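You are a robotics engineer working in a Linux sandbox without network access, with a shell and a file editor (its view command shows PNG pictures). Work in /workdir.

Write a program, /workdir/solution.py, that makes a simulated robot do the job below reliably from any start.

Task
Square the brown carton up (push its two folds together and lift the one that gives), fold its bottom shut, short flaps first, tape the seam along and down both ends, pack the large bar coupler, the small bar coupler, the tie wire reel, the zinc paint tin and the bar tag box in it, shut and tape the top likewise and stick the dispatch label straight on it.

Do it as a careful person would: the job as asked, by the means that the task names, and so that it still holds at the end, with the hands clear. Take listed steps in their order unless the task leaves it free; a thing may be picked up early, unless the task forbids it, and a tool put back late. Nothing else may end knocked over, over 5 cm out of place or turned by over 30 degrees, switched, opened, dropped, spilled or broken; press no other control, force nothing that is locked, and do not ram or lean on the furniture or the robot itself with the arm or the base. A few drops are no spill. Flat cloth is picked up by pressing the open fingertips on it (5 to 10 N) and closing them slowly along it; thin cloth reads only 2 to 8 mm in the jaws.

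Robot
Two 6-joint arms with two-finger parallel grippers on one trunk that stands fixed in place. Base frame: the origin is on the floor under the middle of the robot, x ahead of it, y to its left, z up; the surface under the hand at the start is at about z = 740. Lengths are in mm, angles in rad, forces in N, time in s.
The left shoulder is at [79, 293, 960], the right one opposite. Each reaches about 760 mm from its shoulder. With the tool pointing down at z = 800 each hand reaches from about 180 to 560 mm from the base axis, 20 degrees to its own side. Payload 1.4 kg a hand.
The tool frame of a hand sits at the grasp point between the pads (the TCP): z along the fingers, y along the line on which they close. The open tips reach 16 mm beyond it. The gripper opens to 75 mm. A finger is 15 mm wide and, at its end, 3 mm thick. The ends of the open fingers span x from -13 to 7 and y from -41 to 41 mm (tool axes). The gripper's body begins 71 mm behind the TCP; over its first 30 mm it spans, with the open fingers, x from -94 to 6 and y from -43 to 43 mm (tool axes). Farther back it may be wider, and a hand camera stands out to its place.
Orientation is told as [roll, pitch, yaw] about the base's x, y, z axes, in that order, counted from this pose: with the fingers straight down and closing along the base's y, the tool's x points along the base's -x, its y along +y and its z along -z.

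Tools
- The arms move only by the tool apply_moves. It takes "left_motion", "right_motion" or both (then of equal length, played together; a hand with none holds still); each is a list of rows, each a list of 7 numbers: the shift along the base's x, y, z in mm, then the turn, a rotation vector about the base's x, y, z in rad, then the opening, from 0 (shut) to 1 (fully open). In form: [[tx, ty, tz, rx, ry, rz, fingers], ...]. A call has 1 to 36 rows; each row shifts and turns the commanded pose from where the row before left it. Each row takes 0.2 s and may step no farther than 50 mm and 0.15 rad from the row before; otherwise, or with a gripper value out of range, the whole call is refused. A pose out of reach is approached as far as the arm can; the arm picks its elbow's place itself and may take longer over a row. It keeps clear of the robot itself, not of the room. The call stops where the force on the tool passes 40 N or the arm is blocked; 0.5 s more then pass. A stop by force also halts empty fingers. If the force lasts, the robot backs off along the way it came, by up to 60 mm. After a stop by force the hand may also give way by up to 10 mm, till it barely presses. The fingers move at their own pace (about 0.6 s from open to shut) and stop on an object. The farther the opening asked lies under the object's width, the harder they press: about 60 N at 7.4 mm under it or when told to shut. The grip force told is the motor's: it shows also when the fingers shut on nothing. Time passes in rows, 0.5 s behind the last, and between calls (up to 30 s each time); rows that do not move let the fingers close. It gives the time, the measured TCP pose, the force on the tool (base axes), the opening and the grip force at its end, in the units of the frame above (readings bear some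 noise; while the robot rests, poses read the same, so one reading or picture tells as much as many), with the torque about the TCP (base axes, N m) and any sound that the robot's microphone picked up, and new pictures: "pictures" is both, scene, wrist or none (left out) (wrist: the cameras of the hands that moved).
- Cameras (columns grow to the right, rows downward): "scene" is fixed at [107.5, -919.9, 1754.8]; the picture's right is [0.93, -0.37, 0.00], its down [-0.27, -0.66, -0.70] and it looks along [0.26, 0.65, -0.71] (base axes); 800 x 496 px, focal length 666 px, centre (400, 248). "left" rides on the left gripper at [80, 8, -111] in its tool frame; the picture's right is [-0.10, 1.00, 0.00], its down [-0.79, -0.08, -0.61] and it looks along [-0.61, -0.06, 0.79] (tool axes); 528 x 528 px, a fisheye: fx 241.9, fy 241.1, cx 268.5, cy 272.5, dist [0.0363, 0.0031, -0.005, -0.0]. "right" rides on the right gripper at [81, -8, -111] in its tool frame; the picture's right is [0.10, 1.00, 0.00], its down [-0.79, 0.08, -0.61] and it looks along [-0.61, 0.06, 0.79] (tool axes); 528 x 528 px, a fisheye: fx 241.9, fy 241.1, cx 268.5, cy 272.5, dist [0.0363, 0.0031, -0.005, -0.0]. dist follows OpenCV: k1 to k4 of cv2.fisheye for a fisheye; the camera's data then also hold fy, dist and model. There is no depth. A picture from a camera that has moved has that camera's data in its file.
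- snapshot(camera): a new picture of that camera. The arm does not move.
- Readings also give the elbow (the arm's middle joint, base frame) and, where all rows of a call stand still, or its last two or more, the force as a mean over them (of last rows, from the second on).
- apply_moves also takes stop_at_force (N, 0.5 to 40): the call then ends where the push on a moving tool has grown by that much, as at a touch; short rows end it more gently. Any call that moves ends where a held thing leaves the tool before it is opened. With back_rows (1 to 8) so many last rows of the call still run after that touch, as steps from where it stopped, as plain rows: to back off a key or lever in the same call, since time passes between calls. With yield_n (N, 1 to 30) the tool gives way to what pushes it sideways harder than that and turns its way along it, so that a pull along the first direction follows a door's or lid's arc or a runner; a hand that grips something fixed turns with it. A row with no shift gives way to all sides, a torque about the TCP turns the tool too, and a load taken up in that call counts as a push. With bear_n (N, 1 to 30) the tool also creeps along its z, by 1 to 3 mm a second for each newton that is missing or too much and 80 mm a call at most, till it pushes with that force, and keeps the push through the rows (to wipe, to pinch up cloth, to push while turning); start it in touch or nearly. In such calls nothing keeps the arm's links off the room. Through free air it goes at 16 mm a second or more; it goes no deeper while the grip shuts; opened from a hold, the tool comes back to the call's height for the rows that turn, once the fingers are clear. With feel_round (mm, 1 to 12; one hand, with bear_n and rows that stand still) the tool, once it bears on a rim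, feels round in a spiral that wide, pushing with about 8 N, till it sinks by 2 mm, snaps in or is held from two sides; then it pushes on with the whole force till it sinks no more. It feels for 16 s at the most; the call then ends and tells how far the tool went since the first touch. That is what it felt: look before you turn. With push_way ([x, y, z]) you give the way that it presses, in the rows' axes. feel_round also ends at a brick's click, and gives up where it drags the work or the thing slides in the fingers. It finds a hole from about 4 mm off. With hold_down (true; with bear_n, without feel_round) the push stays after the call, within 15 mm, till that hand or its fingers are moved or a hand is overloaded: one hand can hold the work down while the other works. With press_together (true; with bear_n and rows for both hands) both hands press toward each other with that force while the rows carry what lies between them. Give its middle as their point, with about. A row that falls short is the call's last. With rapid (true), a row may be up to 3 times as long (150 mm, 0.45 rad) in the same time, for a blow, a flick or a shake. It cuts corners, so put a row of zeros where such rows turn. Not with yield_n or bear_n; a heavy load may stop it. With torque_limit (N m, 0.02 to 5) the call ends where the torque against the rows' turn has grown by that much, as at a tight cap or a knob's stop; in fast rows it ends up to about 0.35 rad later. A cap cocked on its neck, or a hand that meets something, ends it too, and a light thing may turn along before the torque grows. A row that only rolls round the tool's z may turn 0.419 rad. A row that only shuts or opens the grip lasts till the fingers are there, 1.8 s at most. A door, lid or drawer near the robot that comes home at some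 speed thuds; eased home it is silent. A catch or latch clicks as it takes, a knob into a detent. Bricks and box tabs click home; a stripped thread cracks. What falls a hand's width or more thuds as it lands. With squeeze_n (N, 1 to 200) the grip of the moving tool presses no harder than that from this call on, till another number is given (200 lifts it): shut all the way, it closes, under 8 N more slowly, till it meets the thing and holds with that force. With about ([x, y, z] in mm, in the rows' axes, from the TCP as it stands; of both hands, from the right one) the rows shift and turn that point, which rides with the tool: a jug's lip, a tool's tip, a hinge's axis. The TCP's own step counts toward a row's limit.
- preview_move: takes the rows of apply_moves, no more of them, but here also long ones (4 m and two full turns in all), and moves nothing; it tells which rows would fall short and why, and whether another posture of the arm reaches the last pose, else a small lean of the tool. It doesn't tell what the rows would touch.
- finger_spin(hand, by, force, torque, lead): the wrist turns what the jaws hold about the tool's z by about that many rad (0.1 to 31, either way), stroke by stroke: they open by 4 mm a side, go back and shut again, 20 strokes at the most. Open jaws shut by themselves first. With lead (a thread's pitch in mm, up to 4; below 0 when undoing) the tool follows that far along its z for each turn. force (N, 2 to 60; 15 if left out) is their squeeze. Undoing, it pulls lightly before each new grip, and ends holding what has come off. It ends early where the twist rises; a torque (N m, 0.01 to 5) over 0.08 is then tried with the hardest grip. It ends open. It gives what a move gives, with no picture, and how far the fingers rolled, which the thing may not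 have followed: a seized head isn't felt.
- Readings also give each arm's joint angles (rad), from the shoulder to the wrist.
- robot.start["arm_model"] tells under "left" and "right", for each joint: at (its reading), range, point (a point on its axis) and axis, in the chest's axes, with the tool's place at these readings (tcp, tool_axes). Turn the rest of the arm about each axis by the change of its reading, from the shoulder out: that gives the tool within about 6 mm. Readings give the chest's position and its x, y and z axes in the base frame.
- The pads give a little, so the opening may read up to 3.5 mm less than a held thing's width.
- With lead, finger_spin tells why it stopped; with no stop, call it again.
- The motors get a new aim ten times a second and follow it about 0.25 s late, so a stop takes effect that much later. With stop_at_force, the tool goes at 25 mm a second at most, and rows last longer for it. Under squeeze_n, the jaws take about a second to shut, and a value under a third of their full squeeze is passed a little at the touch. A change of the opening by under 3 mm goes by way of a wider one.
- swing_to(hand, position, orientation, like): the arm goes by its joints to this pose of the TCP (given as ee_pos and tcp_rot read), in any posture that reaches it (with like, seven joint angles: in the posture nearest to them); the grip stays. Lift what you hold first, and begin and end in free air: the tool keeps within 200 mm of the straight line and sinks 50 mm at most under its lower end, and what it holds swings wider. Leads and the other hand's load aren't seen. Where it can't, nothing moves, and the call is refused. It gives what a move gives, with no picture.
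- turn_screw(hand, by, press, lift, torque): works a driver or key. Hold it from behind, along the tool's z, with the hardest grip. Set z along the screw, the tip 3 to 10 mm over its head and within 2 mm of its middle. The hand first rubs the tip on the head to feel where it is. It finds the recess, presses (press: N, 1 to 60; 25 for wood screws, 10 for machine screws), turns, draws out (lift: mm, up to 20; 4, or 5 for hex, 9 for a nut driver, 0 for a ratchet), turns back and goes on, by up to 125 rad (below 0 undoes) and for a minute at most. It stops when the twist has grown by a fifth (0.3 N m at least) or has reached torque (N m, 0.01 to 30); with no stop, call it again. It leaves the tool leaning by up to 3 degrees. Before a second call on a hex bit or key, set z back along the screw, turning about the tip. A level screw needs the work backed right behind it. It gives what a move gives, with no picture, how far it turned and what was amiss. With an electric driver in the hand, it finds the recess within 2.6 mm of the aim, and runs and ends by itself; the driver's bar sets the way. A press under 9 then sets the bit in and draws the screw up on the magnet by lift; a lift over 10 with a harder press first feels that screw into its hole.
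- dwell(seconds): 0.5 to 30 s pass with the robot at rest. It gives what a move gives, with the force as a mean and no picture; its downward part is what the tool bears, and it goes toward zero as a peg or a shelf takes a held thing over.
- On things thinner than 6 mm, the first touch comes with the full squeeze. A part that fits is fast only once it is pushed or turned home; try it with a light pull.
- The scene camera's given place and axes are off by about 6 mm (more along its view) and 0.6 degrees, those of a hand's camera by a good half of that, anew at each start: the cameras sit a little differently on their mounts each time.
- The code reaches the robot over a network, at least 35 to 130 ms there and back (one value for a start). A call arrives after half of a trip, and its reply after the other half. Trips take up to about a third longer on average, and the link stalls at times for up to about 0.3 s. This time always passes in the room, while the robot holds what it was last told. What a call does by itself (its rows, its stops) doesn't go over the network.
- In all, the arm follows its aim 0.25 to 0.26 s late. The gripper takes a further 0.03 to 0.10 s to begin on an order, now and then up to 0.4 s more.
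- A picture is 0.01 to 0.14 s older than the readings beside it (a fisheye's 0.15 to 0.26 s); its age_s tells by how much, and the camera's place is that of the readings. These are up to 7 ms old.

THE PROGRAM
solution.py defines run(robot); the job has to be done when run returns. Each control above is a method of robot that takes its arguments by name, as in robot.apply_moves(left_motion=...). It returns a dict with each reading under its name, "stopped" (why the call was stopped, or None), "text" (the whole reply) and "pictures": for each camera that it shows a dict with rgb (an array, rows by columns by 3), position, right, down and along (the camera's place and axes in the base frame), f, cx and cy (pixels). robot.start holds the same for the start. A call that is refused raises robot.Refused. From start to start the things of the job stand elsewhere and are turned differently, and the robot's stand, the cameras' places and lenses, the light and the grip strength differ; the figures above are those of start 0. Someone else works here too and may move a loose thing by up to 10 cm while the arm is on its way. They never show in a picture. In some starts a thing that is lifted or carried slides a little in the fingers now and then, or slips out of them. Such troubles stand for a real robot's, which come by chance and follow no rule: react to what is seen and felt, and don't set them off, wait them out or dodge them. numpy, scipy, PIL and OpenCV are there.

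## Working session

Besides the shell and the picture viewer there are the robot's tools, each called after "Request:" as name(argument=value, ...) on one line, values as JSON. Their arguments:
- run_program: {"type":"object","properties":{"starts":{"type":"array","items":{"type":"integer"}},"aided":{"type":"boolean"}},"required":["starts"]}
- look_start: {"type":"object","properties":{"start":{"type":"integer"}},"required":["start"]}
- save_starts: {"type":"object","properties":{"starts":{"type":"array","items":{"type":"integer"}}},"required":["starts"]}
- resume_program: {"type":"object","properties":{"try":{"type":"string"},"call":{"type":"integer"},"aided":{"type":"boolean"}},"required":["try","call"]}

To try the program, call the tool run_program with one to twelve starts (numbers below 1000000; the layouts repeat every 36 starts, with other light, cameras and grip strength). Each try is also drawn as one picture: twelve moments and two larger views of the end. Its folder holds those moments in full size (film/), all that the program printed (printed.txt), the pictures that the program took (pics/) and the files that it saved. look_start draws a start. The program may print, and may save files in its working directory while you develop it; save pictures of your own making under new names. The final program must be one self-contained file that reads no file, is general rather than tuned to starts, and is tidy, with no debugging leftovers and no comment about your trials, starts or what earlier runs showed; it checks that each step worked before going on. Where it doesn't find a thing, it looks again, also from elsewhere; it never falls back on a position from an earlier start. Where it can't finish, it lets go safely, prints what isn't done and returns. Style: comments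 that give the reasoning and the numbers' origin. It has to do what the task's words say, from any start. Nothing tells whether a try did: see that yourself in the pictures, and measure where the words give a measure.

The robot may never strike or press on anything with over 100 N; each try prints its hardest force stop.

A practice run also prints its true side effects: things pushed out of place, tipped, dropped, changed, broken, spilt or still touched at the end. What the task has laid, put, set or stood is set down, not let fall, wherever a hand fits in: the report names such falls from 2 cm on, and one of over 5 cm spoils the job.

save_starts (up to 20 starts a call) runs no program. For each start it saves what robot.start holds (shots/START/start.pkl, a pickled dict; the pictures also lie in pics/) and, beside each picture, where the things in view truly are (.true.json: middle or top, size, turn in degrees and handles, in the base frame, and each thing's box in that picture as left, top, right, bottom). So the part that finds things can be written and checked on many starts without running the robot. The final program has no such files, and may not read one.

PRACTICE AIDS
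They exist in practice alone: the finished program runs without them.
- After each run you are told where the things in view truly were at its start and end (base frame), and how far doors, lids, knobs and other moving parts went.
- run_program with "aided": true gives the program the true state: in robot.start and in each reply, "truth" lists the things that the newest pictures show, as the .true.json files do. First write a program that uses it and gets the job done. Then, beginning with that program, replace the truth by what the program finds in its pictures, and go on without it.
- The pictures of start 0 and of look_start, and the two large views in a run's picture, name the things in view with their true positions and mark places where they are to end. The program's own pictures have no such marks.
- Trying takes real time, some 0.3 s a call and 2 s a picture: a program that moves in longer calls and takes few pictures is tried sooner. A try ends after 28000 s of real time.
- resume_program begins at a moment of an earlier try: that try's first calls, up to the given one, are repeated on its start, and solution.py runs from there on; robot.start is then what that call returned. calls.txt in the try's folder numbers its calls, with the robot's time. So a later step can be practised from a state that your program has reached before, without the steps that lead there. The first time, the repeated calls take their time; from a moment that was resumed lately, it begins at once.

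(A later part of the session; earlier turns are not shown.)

```bash
cd /workdir; cat src/57_survey.py src/60_square.py
```

```text
# ---------------------------------------------------------------------------------------------
# Finding the things
# ---------------------------------------------------------------------------------------------

# What each thing looks like from above. A cut at half height lies within the thing's outline
# from wherever it is seen.
PATTERNS = {
    TAGS: [(patch(15, 75, 45), "yellow")],
    SMALL: [(patch(13, 50, 30), "brass")],
    LARGE: [(patch(16, 60, 37), "steel")],
    TIN: [(patch(40, 52), "steel"), (patch(20, 52), "steel", "green"), (patch(5, 52), "green")],
    REEL: [(patch(30, 56), "blue"), (patch(30, 56), "blue", "white")],
    FEEDER: [(patch(37, 118, 120), "black", "white"), (patch(10, 118, 120), "black"),
             (patch(75, 114, 76, (LABEL_LEAD, 0)), "white")],
    GUN: [(patch(29, 128, 24), "red"), (patch(29, 108, at=TAPE_ROLL), "tape", "red")],
}


def find_bench(rig, views):
    """The bench top is the rectangle around the bench-coloured patch that holds the carton."""
    plan = Plan(views, (0, -1100), (1200, 800), 8)
    bare = (plan.evidence(BENCH, "bench") - plan.evidence(BENCH, "black") > 0.4).astype(np.uint8)
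    _, labels = cv2.connectedComponents(cv2.morphologyEx(bare, cv2.MORPH_OPEN, np.ones((3, 3))))
    around = labels[norm(plan.xy - rig.carton.frame.origin[:2]) < 350]
    counts = np.bincount(around[around > 0], minlength=labels.max() + 1)
    if counts.max() < 300:
        raise Setback("the bench is not to be seen")
    cells = plan.xy[counts[labels] > 0.2 * counts.max()]
    (x, y), size, yaw = cv2.minAreaRect(cells.astype(np.float32))
    if size[0] > size[1]:
        size, yaw = size[::-1], yaw + 90
    return block("bench", Frame(vec(x, y, BENCH), rz(wrap(yaw, 180))), (*size, 999))


def find_board(rig, views):
    """The instruction board, 420 by 300 mm, stands behind the carton and leans back."""
    carton = rig.carton
    middle = carton.frame(0, 60, -300)[:2]
    plan = Plan(views, middle - 450, middle + 450, 6, carton.prisms())
    score, x, y, yaw = plan.match([(patch(3, 60, 420), "steel")],
                                  carton.yaw + np.arange(-45, 46, 3), norm(plan.xy - middle) < 200)
    foot = Frame(vec(x, y, BENCH), rz(yaw)).child((-30, 0, 0), ry(20))
    return [block("board", foot.child((30, 0, 150)), (60, 440, 320))] if score > 0.15 else []


def search(rig, views, name, middle, reach, foot=BENCH):
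    """The thing, if the views show it at the height `foot` within `reach` of `middle`."""
    others = [prism for thing in rig.things.values() if thing.name != name
              for prism in thing.prisms()]
    corners, middle = rig.bench.frame.world(BOX_CORNERS * rig.bench.extent)[:, :2], middle[:2]
    span = reach + max(norm(p.frame.origin[:2]) + norm(p.extent[:2]) for p, *_ in PATTERNS[name])
    plan = Plan(views, np.maximum(corners.min(0), middle - span) - 30,
                np.minimum(corners.max(0), middle + span) + 30, 3 if name in GOODS else 5,
                [prism for prism in others if prism.distance(vec(*middle, BENCH)) < span + 150])
    points = np.dstack([plan.xy, np.full(plan.xy.shape[:2], BENCH + 10)])
    overhang = 20 if name == GUN else -15  # the gun's handle may stand out over the bench's edge
    allowed = (rig.bench.distance(points) < overhang) & (norm(plan.xy - middle) < reach)
    for board in rig.fixtures:  # its pictures are not the things
        allowed &= (np.abs(board.frame.local(points)[..., :2] - (200, 0)) > (240, 230)).any(-1)
    yaws = {REEL: [0], TIN: [0], GUN: range(-180, 180, 4), FEEDER: range(90, 270, 5)}
    score, x, y, yaw = plan.match(PATTERNS[name], yaws.get(name, range(0, 180, 6)), allowed, foot)
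    print(f"  search {name} {score:.2f}", I([x, y]), end="")  # DEV
    guesses = [Thing(name, x, y, yaw, foot)] * (score > 0.22)
    if name in GOODS and name in rig.things:  # steel shows little colour, so try the known place, too
        known = rig.things[name]
        guesses = [replace(guess, yaw=known.yaw + (name not in ROUND) * wrap(yaw - known.yaw, 180))
                   for guess in guesses] + [known] * (known.foot == foot)
    merit, thing = max((pin_down(rig, views, guess, others) for guess in guesses),
                       key=lambda pair: pair[0], default=(0, None))
    print(f" -> {merit:.2f}", thing and I([thing.x, thing.y, thing.yaw]), "true", I(TRUTH.get(name, {}).get("centre", ())))  # DEV
    return thing if merit > (0.55 if name == GUN else 0.64) else None


def pin_down(rig, views, thing, others):
    """How well the edges of a thing that is roughly known show in the views, and its place."""
    views = nearest(views, thing.frame.origin, 4)
    if thing.name in GOODS:
        snaps = [pair for pair in (snap(rig, view, thing, others) for view in views) if pair[0]]
        merit = np.mean([merit for merit, _ in snaps] or 0)
        return merit, thing.changed(next((by for each, by in snaps if each > 0.85 * merit), ZERO))
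    reach, edges = (10, card_edges) if thing.name == GUN else (20, paper_edges)
    result = fit(views, lambda by: thing.changed(by).prisms()[thing.name == FEEDER:], (5, 5, 6),
                 reach, edges, others, 6.0)
    return result.support, thing.changed(result.x)


def look_afresh(rig, target, facing=UP, arm=None):
    """Views of a place from somewhere else, by the hand on whose side of the carton it lies."""
    arm = arm or (rig.left if target[1] > rig.carton.y - 50 else rig.right)
    aims, _ = vantages(rig, arm, target, 60)  # things may not be where they should: keep well off
    rays = unit(np.array([aim.tool(*HAND_BODY[-1, :3]) for aim in aims]) - target)
    hidden = np.any([ray_hits(prism, target + 30 * facing, rays) < 300
                     for prism in rig.carton.prisms()], 0)
    merits = rays @ facing - hidden + 0.3 * rig.random.random(len(aims))
    rig.travel({arm: aims[merits.argmax()]}, 55)
    return look(rig, arm.name, "scene")


def locate(rig, name, views, middle=None, reach=140):
    """Find a thing where it was last seen or, as someone may move it by 100 mm, around there."""
    middle = rig.things[name].frame.origin if middle is None else middle
    for more in (0, 0, 100, 300, 600):
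        thing = search(rig, views, name, middle, reach + more,
                       rig.things[name].foot if name in rig.things else BENCH)
        if thing:
            return rig.note(thing)
        views = look_afresh(rig, middle)
    raise Setback(f"the {name} is not to be seen")


class Shadowgraph:
    """Where a view shows card, on a screen that stands in the carton and faces the camera."""
    CELL, HALF = 7, 50

    def __init__(self, view, middle, others):
        ray = middle - view.frame.origin
        right = unit(np.cross(ray, UP))
        self.frame = Frame(view.frame.origin, np.c_[right, np.cross(unit(ray), right), unit(ray)])
        self.depth = norm(ray)
        rows, columns = np.mgrid[-self.HALF:self.HALF + 1, -self.HALF:self.HALF + 1] * self.CELL
        points = self.frame.world(np.dstack([columns, rows, np.full(rows.shape, self.depth)]))
        colours = view.colours(view.project(points))
        self.seen = view.sees(points, others)
        self.card = self.seen & (likeness(colours, "brown") > 0.3)

    def shadow(self, plates):
        local = self.frame.local(plates)
        cells = local[..., :2] / np.maximum(local[..., 2:], 20) * self.depth / self.CELL + self.HALF
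        canvas = np.zeros(self.seen.shape, np.uint8)
        for outline in np.round(cells * 8).astype(np.int32):
            cv2.fillConvexPoly(canvas, outline, 1, shift=3)
        return self.seen & (canvas > 0)


def match_carton(rig, views, guess, hinges=(0,) * 5):
    """The carton like `guess` that the views show, and how well they show it (1 at best).
    `hinges` says by how much its corner and its upper flaps may differ from the guess."""
    others = [prism for name, thing in rig.things.items() if name in (GUN, FEEDER)
              for prism in thing.prisms()]
    screens = [Shadowgraph(view, guess.frame.origin, others) for view in views]
    plate = np.array([(0, 1, 1), (0, -1, 1), (0, -1, -1), (0, 1, -1)])

    def shadows(carton):
        plates = np.array([prism.frame.world(plate * prism.extent) for prism in carton.prisms()])
        return [(screen.shadow(plates), screen.card) for screen in screens]

    def merit(change):
        return sum(2 * (shadow & card).sum() - shadow.sum()
                   for shadow, card in shadows(guess.changed(change))) - 8 * norm(change / spread) ** 2

    # Keep the best of many random changes and draw new ones around them, ever nearer.
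    spread = vec(45, 45, 15, *hinges) + 1e-3
    best = [(merit(0 * spread), 0 * spread)]
    for width in np.geomspace(1, 0.08, 10):
        tries = [best[i % len(best)][1] + rig.random.normal(0, width * spread) for i in range(32)]
        best = sorted(best + [(merit(x), x) for x in tries], key=lambda pair: -pair[0])[:4]
    rough = guess.changed(best[0][1])
    result = fit(views, lambda x: rough.changed(x).prisms(), spread / 5, 10, others=others)
    carton = rough.changed(result.x)
    both = either = 0
    for shadow, card in shadows(carton):
        near = cv2.dilate(shadow.astype(np.uint8), np.ones((13, 13))) > 0
        both, either = both + (shadow & card).sum(), either + (shadow | card & near).sum()
    print(f"  match {both / max(either, 200):.2f} {result.support:.2f} {result.count}", vec(carton.x, carton.y, carton.yaw, carton.corner, *carton.upper), result.x[:4])  # DEV
    return carton, min(both / max(either, 200), result.support)


def locate_carton(rig, views, hinges=(0,) * 5, *guesses):
    """Fit the carton to the views: as it is known, or as the best of the guesses."""
    for _ in range(4):
        carton, quality = max((match_carton(rig, views, guess, hinges)
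                               for guess in guesses or [rig.carton]), key=lambda pair: pair[1])
        if quality > 0.7:
            return rig.note(carton)
        if quality > 0.45:
            rig.note(carton)
        views = look_afresh(rig, rig.carton.frame.origin)
    raise Setback("the carton does not look as it should")


def survey(rig):
    """Calibrate, then find the bench and all that is on it."""
    views = look(rig, "scene", "left", "right")
    calibrate(rig, views)
    rig.bench, rig.fixtures = find_bench(rig, views), find_board(rig, views)
    # The plainest things come first, so that their places are ruled out for the others.
    for name in (GUN, FEEDER, TAGS, REEL, TIN, SMALL, LARGE):
        side = vec(0, -380 if name == GUN else 420, 0)
        locate(rig, name, views, rig.carton.ground.origin + side, 300)
# ---------------------------------------------------------------------------------------------
# Squaring the carton up
# ---------------------------------------------------------------------------------------------

def line_up(rig, relook, way, choices, arms, cost=None, **rules):
    """Bring the hands to the beginning of the best way(arm, *choice) and look from there. It
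    returns each arm's choice, once the thing that relook(views) finds has stayed in its place."""
    for _ in range(4):
        chosen = {arm: rig.best(arm, partial(way, arm), choices(arm) if callable(choices) else choices,
                                cost, **rules) for arm in arms}
        rig.travel({arm: way(arm, *chosen[arm])[0] for arm in arms})
        relook(look(rig, *[arm.name for arm in arms]))
        starts = {arm: way(arm, *chosen[arm])[0] for arm in arms}
        if all(norm(aim.point - arm.aim.point) < 12 and norm(turn_between(aim.axes, arm.aim.axes)) < 0.15
               for arm, aim in starts.items()):
            return chosen
    raise Setback("the thing does not stay in its place")


def park(rig, *arms):
    goals = {arm: PARKED[arm.name] for arm in arms if norm(arm.aim.point - PARKED[arm.name].point) > 1}
    if goals:
        rig.travel(goals)


def at_fold(carton, arm, along, pitch, corner=None, raised=0.0, push=0.0):
    """The shut fingertips in the groove of the left or the right fold of the lying carton.

    Between the two folds lies a crease that stays on the bench. The right fold rises about it
    as the corner opens; the left one can be `raised` about it."""
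    corner = carton.corner if corner is None else corner
    crease = carton.ground.child((along, WIDTH / 2 * cos(carton.corner) - LENGTH / 2, 0))
    left = crease(0, LENGTH * cos(raised) - 1, LENGTH * sin(raised))
    right = crease(0, 3 - WIDTH * cos(corner), CARD + WIDTH * sin(corner))
    # Leaning by 33 degrees, the fingers meet the card with the very edge of their tips.
    lean = -33 - 0.6 * raised if arm.side > 0 else 33 + 0.1 * corner
    return Aim(left if arm.side > 0 else right, crease.axes @ rx(lean) @ ry(-pitch) @ DOWNWARD,
               force=arm.side * push * unit(right - left))


FOLD_CHOICES = list(itertools.product((-24, -12, 0, 12, 24), (0, 5, 10, 15, 20, 28)))
AT_CARTON = {"ignore": ("carton",), "touch": ("bench",), "beside": False}


def squaring_way(carton, arm, along, pitch):
    """The poses of squaring in outline, to judge the room by."""
    hold = partial(at_fold, carton, arm, along, pitch)
    beside = hold().shifted(carton.ground.axes @ vec(0, 11 * arm.side, 0))
    return [beside.shifted(55 * UP), beside, hold(push=15), hold(45, push=6), hold(90, 0, 5),
            hold(90, 50, 2), hold(78).shifted(carton.ground.axes @ vec(0, 60 * arm.side, 30))][:7 - (arm.side > 0)]


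def squaring_room(rig, carton, arm, ignore=()):
    ways = [squaring_way(carton, arm, along, pitch) for along, pitch in FOLD_CHOICES
            if pitch in (10, 20)]
    return rig.rate(arm, ways, **{**AT_CARTON, "ignore": ("carton", *ignore)}).max()


def room_around(rig, carton, ignore=()):
    """How far the carton keeps from the other things."""
    points = np.vstack([prism.hull() for prism in carton.prisms()])
    return min(min(shape.distance(points).min(),
                   min(prism.distance(shape.frame.origin) for prism in carton.prisms()))
               for shape in rig.obstacles(("carton", *ignore, *[good.name for good in rig.packed])))


def slide_flat(rig):
    """If the hands cannot get at both folds, take the flat carton by its side edges and slide it
    to the nearest place where they can. It returns whether that was needed."""
    def workable(carton, room):
        return all(squaring_room(rig, carton, arm, GOODS) > room for arm in rig.arms[::-1])

    def on_the_way(change, share):
        return rig.carton.changed(share * np.r_[change, [0] * 5])

    if workable(rig.carton, 8):
        return False
    changes = sorted(itertools.product(range(-120, 181, 20), range(-60, 181, 15), range(-40, 56, 5)),
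                     key=lambda change: norm(change * vec(1, 1, 2)))
    tight = min(room_around(rig, rig.carton, GOODS), 12) - 4
    change = next((change for change in changes
                   if abs(on_the_way(change, 1).yaw) < 25
                   and rig.bench.distance(on_the_way(change, 1).ground.origin) < -110
                   and all(room_around(rig, on_the_way(change, s), GOODS) > tight for s in (1, 0.6, 0.3))
                   and workable(on_the_way(change, 1), 14)), None)
    if change is None:
        raise Setback("there is no place where both hands reach the folds")
    goal = on_the_way(change, 1)
    print("  slide", change)  # DEV

    def hold(carton, arm, along, lean, pitch, roll, out=0):
        return Aim(carton.ground(along, arm.side * ((LENGTH + WIDTH) / 2 + 2 + out), 4),
                   carton.ground.axes @ rx(-lean * arm.side) @ ry(-pitch) @ DOWNWARD
                   @ rz(-arm.side * roll))

    def way(arm, *choice):
        beside = hold(rig.carton, arm, *choice, 10)
        return [beside.shifted(60 * UP), beside, hold(goal, arm, *choice, 8)]

    choices = list(itertools.product(range(-120, 121, 24), (4, 15), (0, 15, 30, 45),
                                     (-70, -50, 0, 45, 90)))
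    make_room(rig, lambda gone: min(
        room_around(rig, goal, gone) - 5,
        rig.rate(rig.left, [way(rig.left, *choice) for choice in choices],
                 **{**AT_CARTON, "ignore": ("carton", *gone)}).max() - 3), goal)
    chosen = line_up(rig, partial(locate_carton, rig), way, choices, rig.arms,
                     lambda along, lean, pitch, roll: abs(along) / 12 - lean / 3
                     + (pitch + abs(roll)) / 20, **AT_CARTON)
    rig.move({arm: way(arm, *chosen[arm])[:2] for arm in rig.arms})
    ways = {arm: [] for arm in rig.arms}
    change = goal.x - rig.carton.x, goal.y - rig.carton.y, goal.yaw - rig.carton.yaw
    # 4 N hold it well, and are less than half of what would make it buckle.
    for share, push in ((0, 0), (0, 4), (0.5, 4), (1, 4), (1, 0)):
        aims = {arm: hold(on_the_way(change, share), arm, *chosen[arm]) for arm in rig.arms}
        for arm, aim in aims.items():
            ways[arm].append(aim.but(force=push * unit(aims[rig.other(arm)].point - aim.point)))
    rig.move(ways, 45)
    rig.note(goal)
    rig.move({arm: way(arm, *chosen[arm])[1::-1] for arm in rig.arms})
    locate_carton(rig, look(rig, "left", "right"))
    return True


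def unfold(rig, hold, height):
    """Push the folds of the flat carton together and lift the right one until it gives.
    The folds are 7 mm thick, so the tips take their heights from a touch of the bench."""
    left, right = rig.arms
    outward = {arm: rig.carton.ground.axes[:, 1] * arm.side for arm in rig.arms}

    def level(arm, out, z, force=ZERO):
        return hold[arm]().but(point=vec(*(hold[arm]().point + out * outward[arm])[:2], z),
                               force=force)

    rig.move({arm: [level(arm, 11, BENCH + 55), level(arm, 11, BENCH + 8)] for arm in rig.arms})
    rig.move({arm: [level(arm, 11, BENCH + 2), level(arm, 11, BENCH + 2, -3 * UP)]
              for arm in rig.arms}, 25)
    floor = {arm: arm.tool(*TIP)[2] for arm in rig.arms}
    z = floor[right] + height
    for out in (11, 8, 5):
        rig.move({left: [level(left, out - 2, floor[left], -UP)], right: [level(right, out, z)]}, 25)
        z += floor[right] + height - right.tool(*TIP)[2]
    for push, lift in ((3, 0), (6, 0), (6, 25), (9, 25), (12, 25), (15, 25), (18, 25), (21, 25)):
        rig.move({left: [level(left, 0, floor[left], -push * outward[left] - 3 * UP)] * 4,
                  right: [level(right, 0, z + lift,
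                                -push * outward[right] + (lift > 0) * (0.5 - 0.075 * push) * UP)]},
                 25)
        if -right.lag @ outward[right] - left.lag @ outward[left] > 25:
            raise Setback("a fingertip slipped off its fold")
        if right.tool(*TIP)[2] > floor[right] + height + 16:
            return
    raise Setback("the fold does not give")


def opened(carton, corner):
    """The lying carton at another corner angle, with its lower wall where it was."""
    x, y, _ = carton.ground(0, WIDTH / 2 * (cos(carton.corner) - cos(corner)), 0)
    return replace(carton, x=x, y=y, corner=corner)


def square_up(rig):
    """Open the flat carton, and bend its corners past square so that they stay near it."""
    for _ in range(3):
        if rig.carton.corner > 8 or not slide_flat(rig):
            break
    make_room(rig, lambda gone: squaring_room(rig, rig.carton, rig.left, gone) - 5)
    loose = (0 if rig.carton.corner < 8 else 10, 0, 0, 0, 0)
    chosen = line_up(rig, lambda views: locate_carton(rig, views, loose),
                     lambda arm, *choice: squaring_way(rig.carton, arm, *choice), FOLD_CHOICES,
                     rig.arms, lambda along, pitch: abs(along) / 6 + abs(pitch - 8) / 1.5,
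                     **AT_CARTON)
    carton = rig.carton
    hold = {arm: partial(at_fold, carton, arm, *chosen[arm]) for arm in rig.arms}
    if carton.corner < 8:
        unfold(rig, hold, (7.5, 6.0, 9.0)[rig.attempt % 3])
    else:
        rig.move({arm: [*squaring_way(carton, arm, *chosen[arm])[:2], hold[arm]()] for arm in rig.arms})
    corners = np.linspace(max(carton.corner, 11), 90, 12)[1:]
    rig.maybe = [opened(carton, corner) for corner in (27, 55, 79)]
    rig.move({arm: [hold[arm](c, 0, np.interp(c, (11, 35, 60, 90), (11, 6, 4, 2.5))) for c in corners]
              for arm in rig.arms}, 45)
    # Let go now, the corners would spring back to 27 degrees; bent to their end at 135 they rest
    # near 80. Raising the left fold does that without the carton leaning over the things.
    angles = [*np.linspace(0, 47, 11), *np.linspace(42, 1, 8)]
    inward = -carton.ground.axes[:, 1]
    rig.move({rig.right: [hold[rig.right](90).but(force=-7.5 * UP)],
              rig.left: [hold[rig.left](90, a).but(force=(2.2 - a / 50) * inward
                                                   + (0 < i < 11) * (1.5 - a / 100) * UP)
                         for i, a in enumerate(angles)]}, 75)
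    fold = hold[rig.right](78)
    rig.move({rig.left: [hold[rig.left]().shifted(35 * UP - 12 * inward)],
              rig.right: [fold, fold.shifted(25 * UP + 20 * inward),
                          fold.shifted(35 * UP + 60 * inward)]}, 45)
    rig.note(opened(carton, 79))
    locate_carton(rig, look(rig, "scene", "left", "right"), (15, 0, 0, 0, 0))
    if rig.carton.corner < 68:
        raise Setback(f"the corners sprang back to {rig.carton.corner:.0f} degrees")
```

```bash
cd /workdir; cat src/62_turn.py src/64_flaps.py
```

```text
# ---------------------------------------------------------------------------------------------
# Carrying and turning the carton
# ---------------------------------------------------------------------------------------------

HANG = 60.0  # so far above its centre of gravity the carton hangs, between two fingertips


def tipped(carton):
    """The carton after a quarter turn away from the robot."""
    if carton.lying:
        return replace(carton, lying=False)
    return replace(carton, lying=True, corner=180 - carton.corner,
                   upper=carton.lower, lower=carton.upper)


def pivot(carton, arm, offset):
    """The point of an end wall that lies by `offset` from the centre of gravity. Shutting the
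    flaps at one mouth moves that centre by 14 mm toward the other."""
    wall = carton.wall(arm.name)
    shift = 14 * (min(carton.lower) > 45) - 14 * (min(carton.upper) > 45)
    # A little toward the sharp corners, the tips press the carton square instead of flat.
    aside = 0.45 * (90 - carton.corner)
    return wall.world(vec(CARD / 2 + 2, aside, shift) + (offset @ wall.axes) * (0, 1, 1))


def carrying_way(carton, goal, arm, first, second, dip, roll):
    """Take the carton by its ends, lift it and set it down as `goal`. Taken on the side that is to
    come up, it swings round by its own weight. `first` and `second` are the fingers' headings."""
    outward = [arm.side * each.ground.axes[:, 1] for each in (carton, goal)]
    tips = carton.lying != goal.lying
    start = pivot(carton, arm, HANG * (-carton.ground.axes[:, 0] if tips else UP))
    take = Aim(start, pointing(carton.yaw - arm.side * first, dip, roll))
    put = Aim(pivot(goal, arm, HANG * UP), pointing(goal.yaw - arm.side * second, dip, roll))
    high = BENCH + math.hypot(tips * (start[2] - BENCH), put.point[2] - BENCH) + 15
    return [take.shifted(30 * outward[0]), take, take.shifted((15 + 15 * tips) * UP),
            put.shifted((high - put.point[2]) * UP), put, put.shifted(30 * outward[1])]


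def carrying_choices(carton, goal, arm):
    """Those with which nothing but a corner of the tips touches the wall."""
    def clear(each, heading, dip, roll):
        axes, normal = pointing(each.yaw - arm.side * heading, dip, roll), each.wall(arm.name).axes[:, 0]
        return headroom(axes, normal) > 6 and -normal @ axes[:, 2] < cos(12)
    headings = range(30, 111, 10)
    return [(first, second, dip, roll) for dip in (5, 15, 25, 35) for roll in range(-180, 180, 30)
            for second in headings if clear(goal, second, dip, roll)
            for first in headings if abs(first - second) < 35 and clear(carton, first, dip, roll)]


def carry(rig, place, tip):
    """Bring the carton to a place (x, y, yaw), with or without a quarter turn."""
    def there(carton):
        return replace(carton, x=place[0], y=place[1], yaw=place[2])

    def goal():
        return replace(there(tipped(rig.carton) if tip else rig.carton), corner=90)

    def way(arm, *choice):
        return carrying_way(rig.carton, goal(), arm, *choice)

    def room(gone):
        ways = [way(rig.left, *choice) for choice in carrying_choices(rig.carton, goal(), rig.left)[::5]]
        return min(room_around(rig, goal(), gone) - berth_for_goods(goal()),
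                   rig.rate(rig.left, ways, ignore=("carton", *gone), beside=False).max() - 4)

    make_room(rig, room, goal())
    chosen = line_up(rig, partial(locate_carton, rig), way,
                     lambda arm: carrying_choices(rig.carton, goal(), arm), rig.arms,
                     lambda first, second, dip, roll: (abs(first - 75) + abs(second - 75) + dip) / 8,
                     ignore=("carton", *[good.name for good in rig.packed]), beside=False)
    print("  carry", chosen.values())  # DEV
    ways = {arm: way(arm, *chosen[arm]) for arm in rig.arms}
    rig.move({arm: ways[arm][:1] for arm in rig.arms})
    rig.settle(*rig.arms, within=3)
    # The carton weighs 1.1 N, and a tip slides on card at about half of what it presses with.
    weight = 1.1 + sum(WEIGHTS[good.name] for good in rig.packed)
    held = {arm: [aim.but(force=(3.5 + 1.35 * weight) * unit(facing.point - aim.point) + weight / 2 * UP)
                  for aim, facing in zip(ways[arm], ways[rig.other(arm)])] for arm in rig.arms}
    rig.maybe = there(rig.carton), goal()
    rig.move({arm: [ways[arm][1], held[arm][1]] for arm in rig.arms}, 35)
    rig.move({arm: held[arm][2:4] for arm in rig.arms}, 50)
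    peek("scene")  # DEV
    rig.move({arm: [held[arm][4], *ways[arm][4:]] for arm in rig.arms}, 30)
    rig.note(goal())
    locate_carton(rig, look(rig, "scene", "left", "right"), (8, 0, 0, 0, 0), *rig.maybe)
    peek("scene")  # DEV


def berth_for_goods(carton):
    """Where the carton stays for packing, a hand must still fit in beside it."""
    return 30 if not carton.lying and min(carton.lower) > 45 else 10


def workable(rig, carton, room):
    """Whether the hands have so much room to fold and tape the carton where it stands."""
    carton, taper = replace(carton, corner=90, upper=OPEN), copy.copy(rig.right)
    taper.load, depths = Thing(GUN, 0, 0, 0).taken(GUN_IN_HAND), {"left": 155, "right": 135}
    tasks = [(taper, [sum(taping_way(carton, GUN_IN_HAND), [])])]
    tasks += [(rig.left, [long_flap_way(carton, side, dip, 79)[::2] for dip in (-6, 6, 18)])
              for side in SIDES[2:]]
    tasks += [(arm, [short_flap_way(carton, depths, arm, *choice)[::3]])
              for arm, choice in zip(rig.arms, ((85, 30, 82), (60, 22, 15)))]
    return all(rig.rate(arm, ways, ignore=("carton", GUN, *GOODS), beside=False).max() > room
               for arm, ways in tasks)


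def work_place(rig, carton):
    """Where the carton, lying or standing as given, is best worked on. By the arms' ranges that is
    a little to the right of the middle, and further out for the lower work on its top."""
    wish = replace(carton, x=440 + 20 * (berth_for_goods(carton) > 10), y=-125, yaw=5, corner=90)
    changes = sorted(itertools.product(range(-45, 46, 15), range(-48, 33, 8), (-5, 0, 5)),
                     key=lambda change: norm(change * vec(0.5, 1, 4)))
    for room in (10, 2):
        found = []
        for change in changes:
            place, cost = wish.changed(np.r_[change, [0] * 5]), norm(change * vec(0.5, 1, 4))
            if found and cost > min(found)[0]:
                break
            if (room_around(rig, place, GOODS) > room + 3
                    and rig.bench.distance(place.ground.origin) < -WIDTH / 2 - 25):
                cost += 22 * (room_around(rig, place, (FEEDER,)) < berth_for_goods(place))
                if (not found or cost < min(found)[0]) and (place.lying or workable(rig, place, room)):
                    found.append((cost, place.x, place.y, place.yaw))
        if found:
            print("  place", room, I(min(found)))  # DEV
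            return min(found)[1:]
    raise Setback("there is no place where both hands can work on the carton")


def tip_over(rig):
    carry(rig, work_place(rig, tipped(rig.carton)), True)


def put_right(rig):
    """Bring the carton back if it has been pushed out of the hands' range."""
    if not workable(rig, rig.carton, 0):
        carry(rig, work_place(rig, rig.carton), False)


def stand_up(rig):
    if rig.carton.lying and rig.carton.corner < 60:
        square_up(rig)
    if rig.carton.lying:
        tip_over(rig)
    if rig.carton.lying:
        raise Setback("the carton fell back")


def turn_over(rig):
    """Two quarter turns bring the taped bottom down."""
    for _ in range(2):
        if rig.carton.lying or min(rig.carton.upper) > 45:
            tip_over(rig)
    if rig.carton.lying or min(rig.carton.lower) < 45:
        raise Setback("the carton fell back")
# ---------------------------------------------------------------------------------------------
# Folding the flaps
# ---------------------------------------------------------------------------------------------

LEVER = 62.0  # so far from its crease a flap is handled
ENDS = ("carton left", "carton right", "carton upper left", "carton upper right")
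SET = 0.55  # a flap springs back to this share of the angle to which it was bent


def on_short_flap(carton, arm, heading, dip, slant, angle, push=0.0, off=0.0, nearer=6.0):
    """The shut fingertips on the short flap at the arm's end. As the flap goes down the fingers
    get steeper, to stay within `slant` of its normal, and turn their flat side to it."""
    flap, steep = carton.flap(arm.name, angle), np.clip(angle - slant, dip, 78)
    return Aim(flap(5 + off, nearer * arm.side, LEVER),
               pointing(carton.yaw - arm.side * np.interp(steep, (dip, 62), (heading, 90)), steep),
               force=-push * flap.axes[:, 0])


def short_flap_way(carton, depths, arm, *choice):
    """In to the arm's depth, back out to 100 degrees, and out of the far long flap's way.
    A crease resists most at 60 degrees, and less once it has broken."""
    at, start = partial(on_short_flap, carton, arm, *choice), carton.upper[SIDES.index(arm.name)]
    fresh = ((0, 12, 32, 60, 80, 100, 155), (0.5, 3, 5, 6.5, 5.5, 3, 4.6))
    pushes = fresh if start < 30 else ((start, 155), (0.5, 4.6))
    angles = np.r_[np.linspace(start, 100, 11), np.linspace(100, depths[arm.name], 8)[1:]]
    return ([at(start, off=25)] + [at(a, np.interp(a, *pushes)) for a in angles]
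            + [at(a, (a - SET * angles[-1]) / 20) for a in angles[:9:-2][1:]] + [at(100, 1), at(100, 1, nearer=30)])


SHORT_FLAP_CHOICES = list(itertools.product(range(50, 101, 5), (15, 22, 30, 38), (15, 30, 45, 60, 82)))


def on_long_flap(carton, side, dip, angle, push=0.0, gap=0.0, off=0.0):
    """The left hand's pinch on the left end of a long flap, 28 mm deep. It pushes down, and as the
    crease resists with up to 0.6 N m, it twists, too."""
    sign = 1 if side == "far" else -1
    point = carton.flap(side, angle)(0, sign * (LENGTH / 2 - 28 + off), LEVER)
    return Aim(point, carton.ground.axes @ ry(-sign * angle) @ pointing(-90, dip), gap, -push * UP,
               torque=-sign * 0.09 * push * min(angle / 60, 1) * carton.ground.axes[:, 1])


def long_flap_way(carton, side, dip, depth):
    at, start = partial(on_long_flap, carton, side, dip), carton.upper[SIDES.index(side)]
    return [at(start, gap=45, off=55), at(start, gap=45),
            *[at(a, 5.5) for a in np.linspace(start, depth, 12)], at(65, 3), at(45),
            at(45, gap=26), at(45, gap=26, off=55)]


# Beyond a depth of 82 degrees the lower finger would meet the end wall.
LONG_FLAP_CHOICES = list(itertools.product(range(-12, 31, 6), (82, 79, 76)))


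def fold_long_flap(rig, side):
    left = rig.left

    def way(_, *choice):
        return long_flap_way(rig.carton, side, *choice)

    chosen = line_up(rig, lambda views: locate_carton(rig, views + look(rig, "scene"), (3, 0, 0, 3, 3)),
                     way, LONG_FLAP_CHOICES, [left], lambda dip, depth: abs(dip) / 4 - 3 * depth,
                     ignore=("carton",))
    print("  long", side, chosen[left])  # DEV
    aims = way(left, *chosen[left])
    rig.move({left: aims[:2]})
    rig.grip(left, 0)
    rig.move({left: aims[2:-4]}, 60)
    peek()  # DEV
    rig.move({left: aims[-4:-2]}, 60)
    rig.grip(left, aims[-1].gap)
    rig.move({left: aims[-1:]})
    rig.note(rig.carton.folded(**{side: 44}))


def fold_in(rig):
    """Fold the short flaps of the upper mouth in, and break the creases of the long ones.

    The long flaps pass the short ones only if these lie level, and so they stay only after being
    bent almost against the wall. Over the goods there is no room for that: there the right hand
    holds its flap down until the first long flap locks it."""
    left, right = rig.arms
    depths = {"left": 155, "right": 120 if rig.packed else 155}
    if max(rig.carton.upper[2:]) > 25:
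        return
    put_right(rig)

    def way(arm, *choice):
        return short_flap_way(rig.carton, depths, arm, *choice)

    chosen = line_up(rig, lambda views: locate_carton(rig, views + look(rig, "scene"), (3, 3, 3, 0, 0)),
                     way, SHORT_FLAP_CHOICES, rig.arms,
                     lambda heading, dip, slant: (abs(heading - 90) + abs(dip - 30) + slant / 2) / 8,
                     least=-8, ignore=ENDS, beside=False)
    print("  short", chosen.values())  # DEV
    ways = {arm: way(arm, *chosen[arm]) for arm in rig.arms}
    rig.maybe = [rig.carton.folded(left=45, right=45, far=far) for far in (0, 44)]
    rig.move({arm: ways[arm][:19] for arm in rig.arms}, 45)
    peek()  # DEV
    rig.move({left: ways[left][19:-1], right: ways[right][19:]}, 70)
    rig.move({left: [on_short_flap(rig.carton, left, *chosen[left], a, off=15) for a in (90, 50, 10)]})
    rig.note(rig.carton.folded(left=90, right=90))
    fold_long_flap(rig, "far")
    rig.move({right: [on_short_flap(rig.carton, right, *chosen[right], a, off=15)
                      for a in (90, 50, 10, -10)]})
    if locate_carton(rig, look(rig, "scene", "left", "right"), (3, 0, 0, 8, 20)).upper[3] < 25:
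        rig.note(rig.carton.folded(left=40, right=40))
        raise Setback("the long flap has not passed the short ones")


def crease_long_flaps(rig):
    """Bend the long flaps until they stay so low that one open hand spans the gap between them.
    Bending one shoves the short flaps against the other, which may raise that again."""
    for _ in range(6):
        peek()  # DEV
        near, far = rig.carton.upper[2:]
        if near + far > 80 and min(near, far) > 36:
            return
        fold_long_flap(rig, "near" if near < far else "far")
        locate_carton(rig, look(rig, "scene", "left", "right"), (3, 0, 0, 8, 8))
    raise Setback("the long flaps keep springing back")
```

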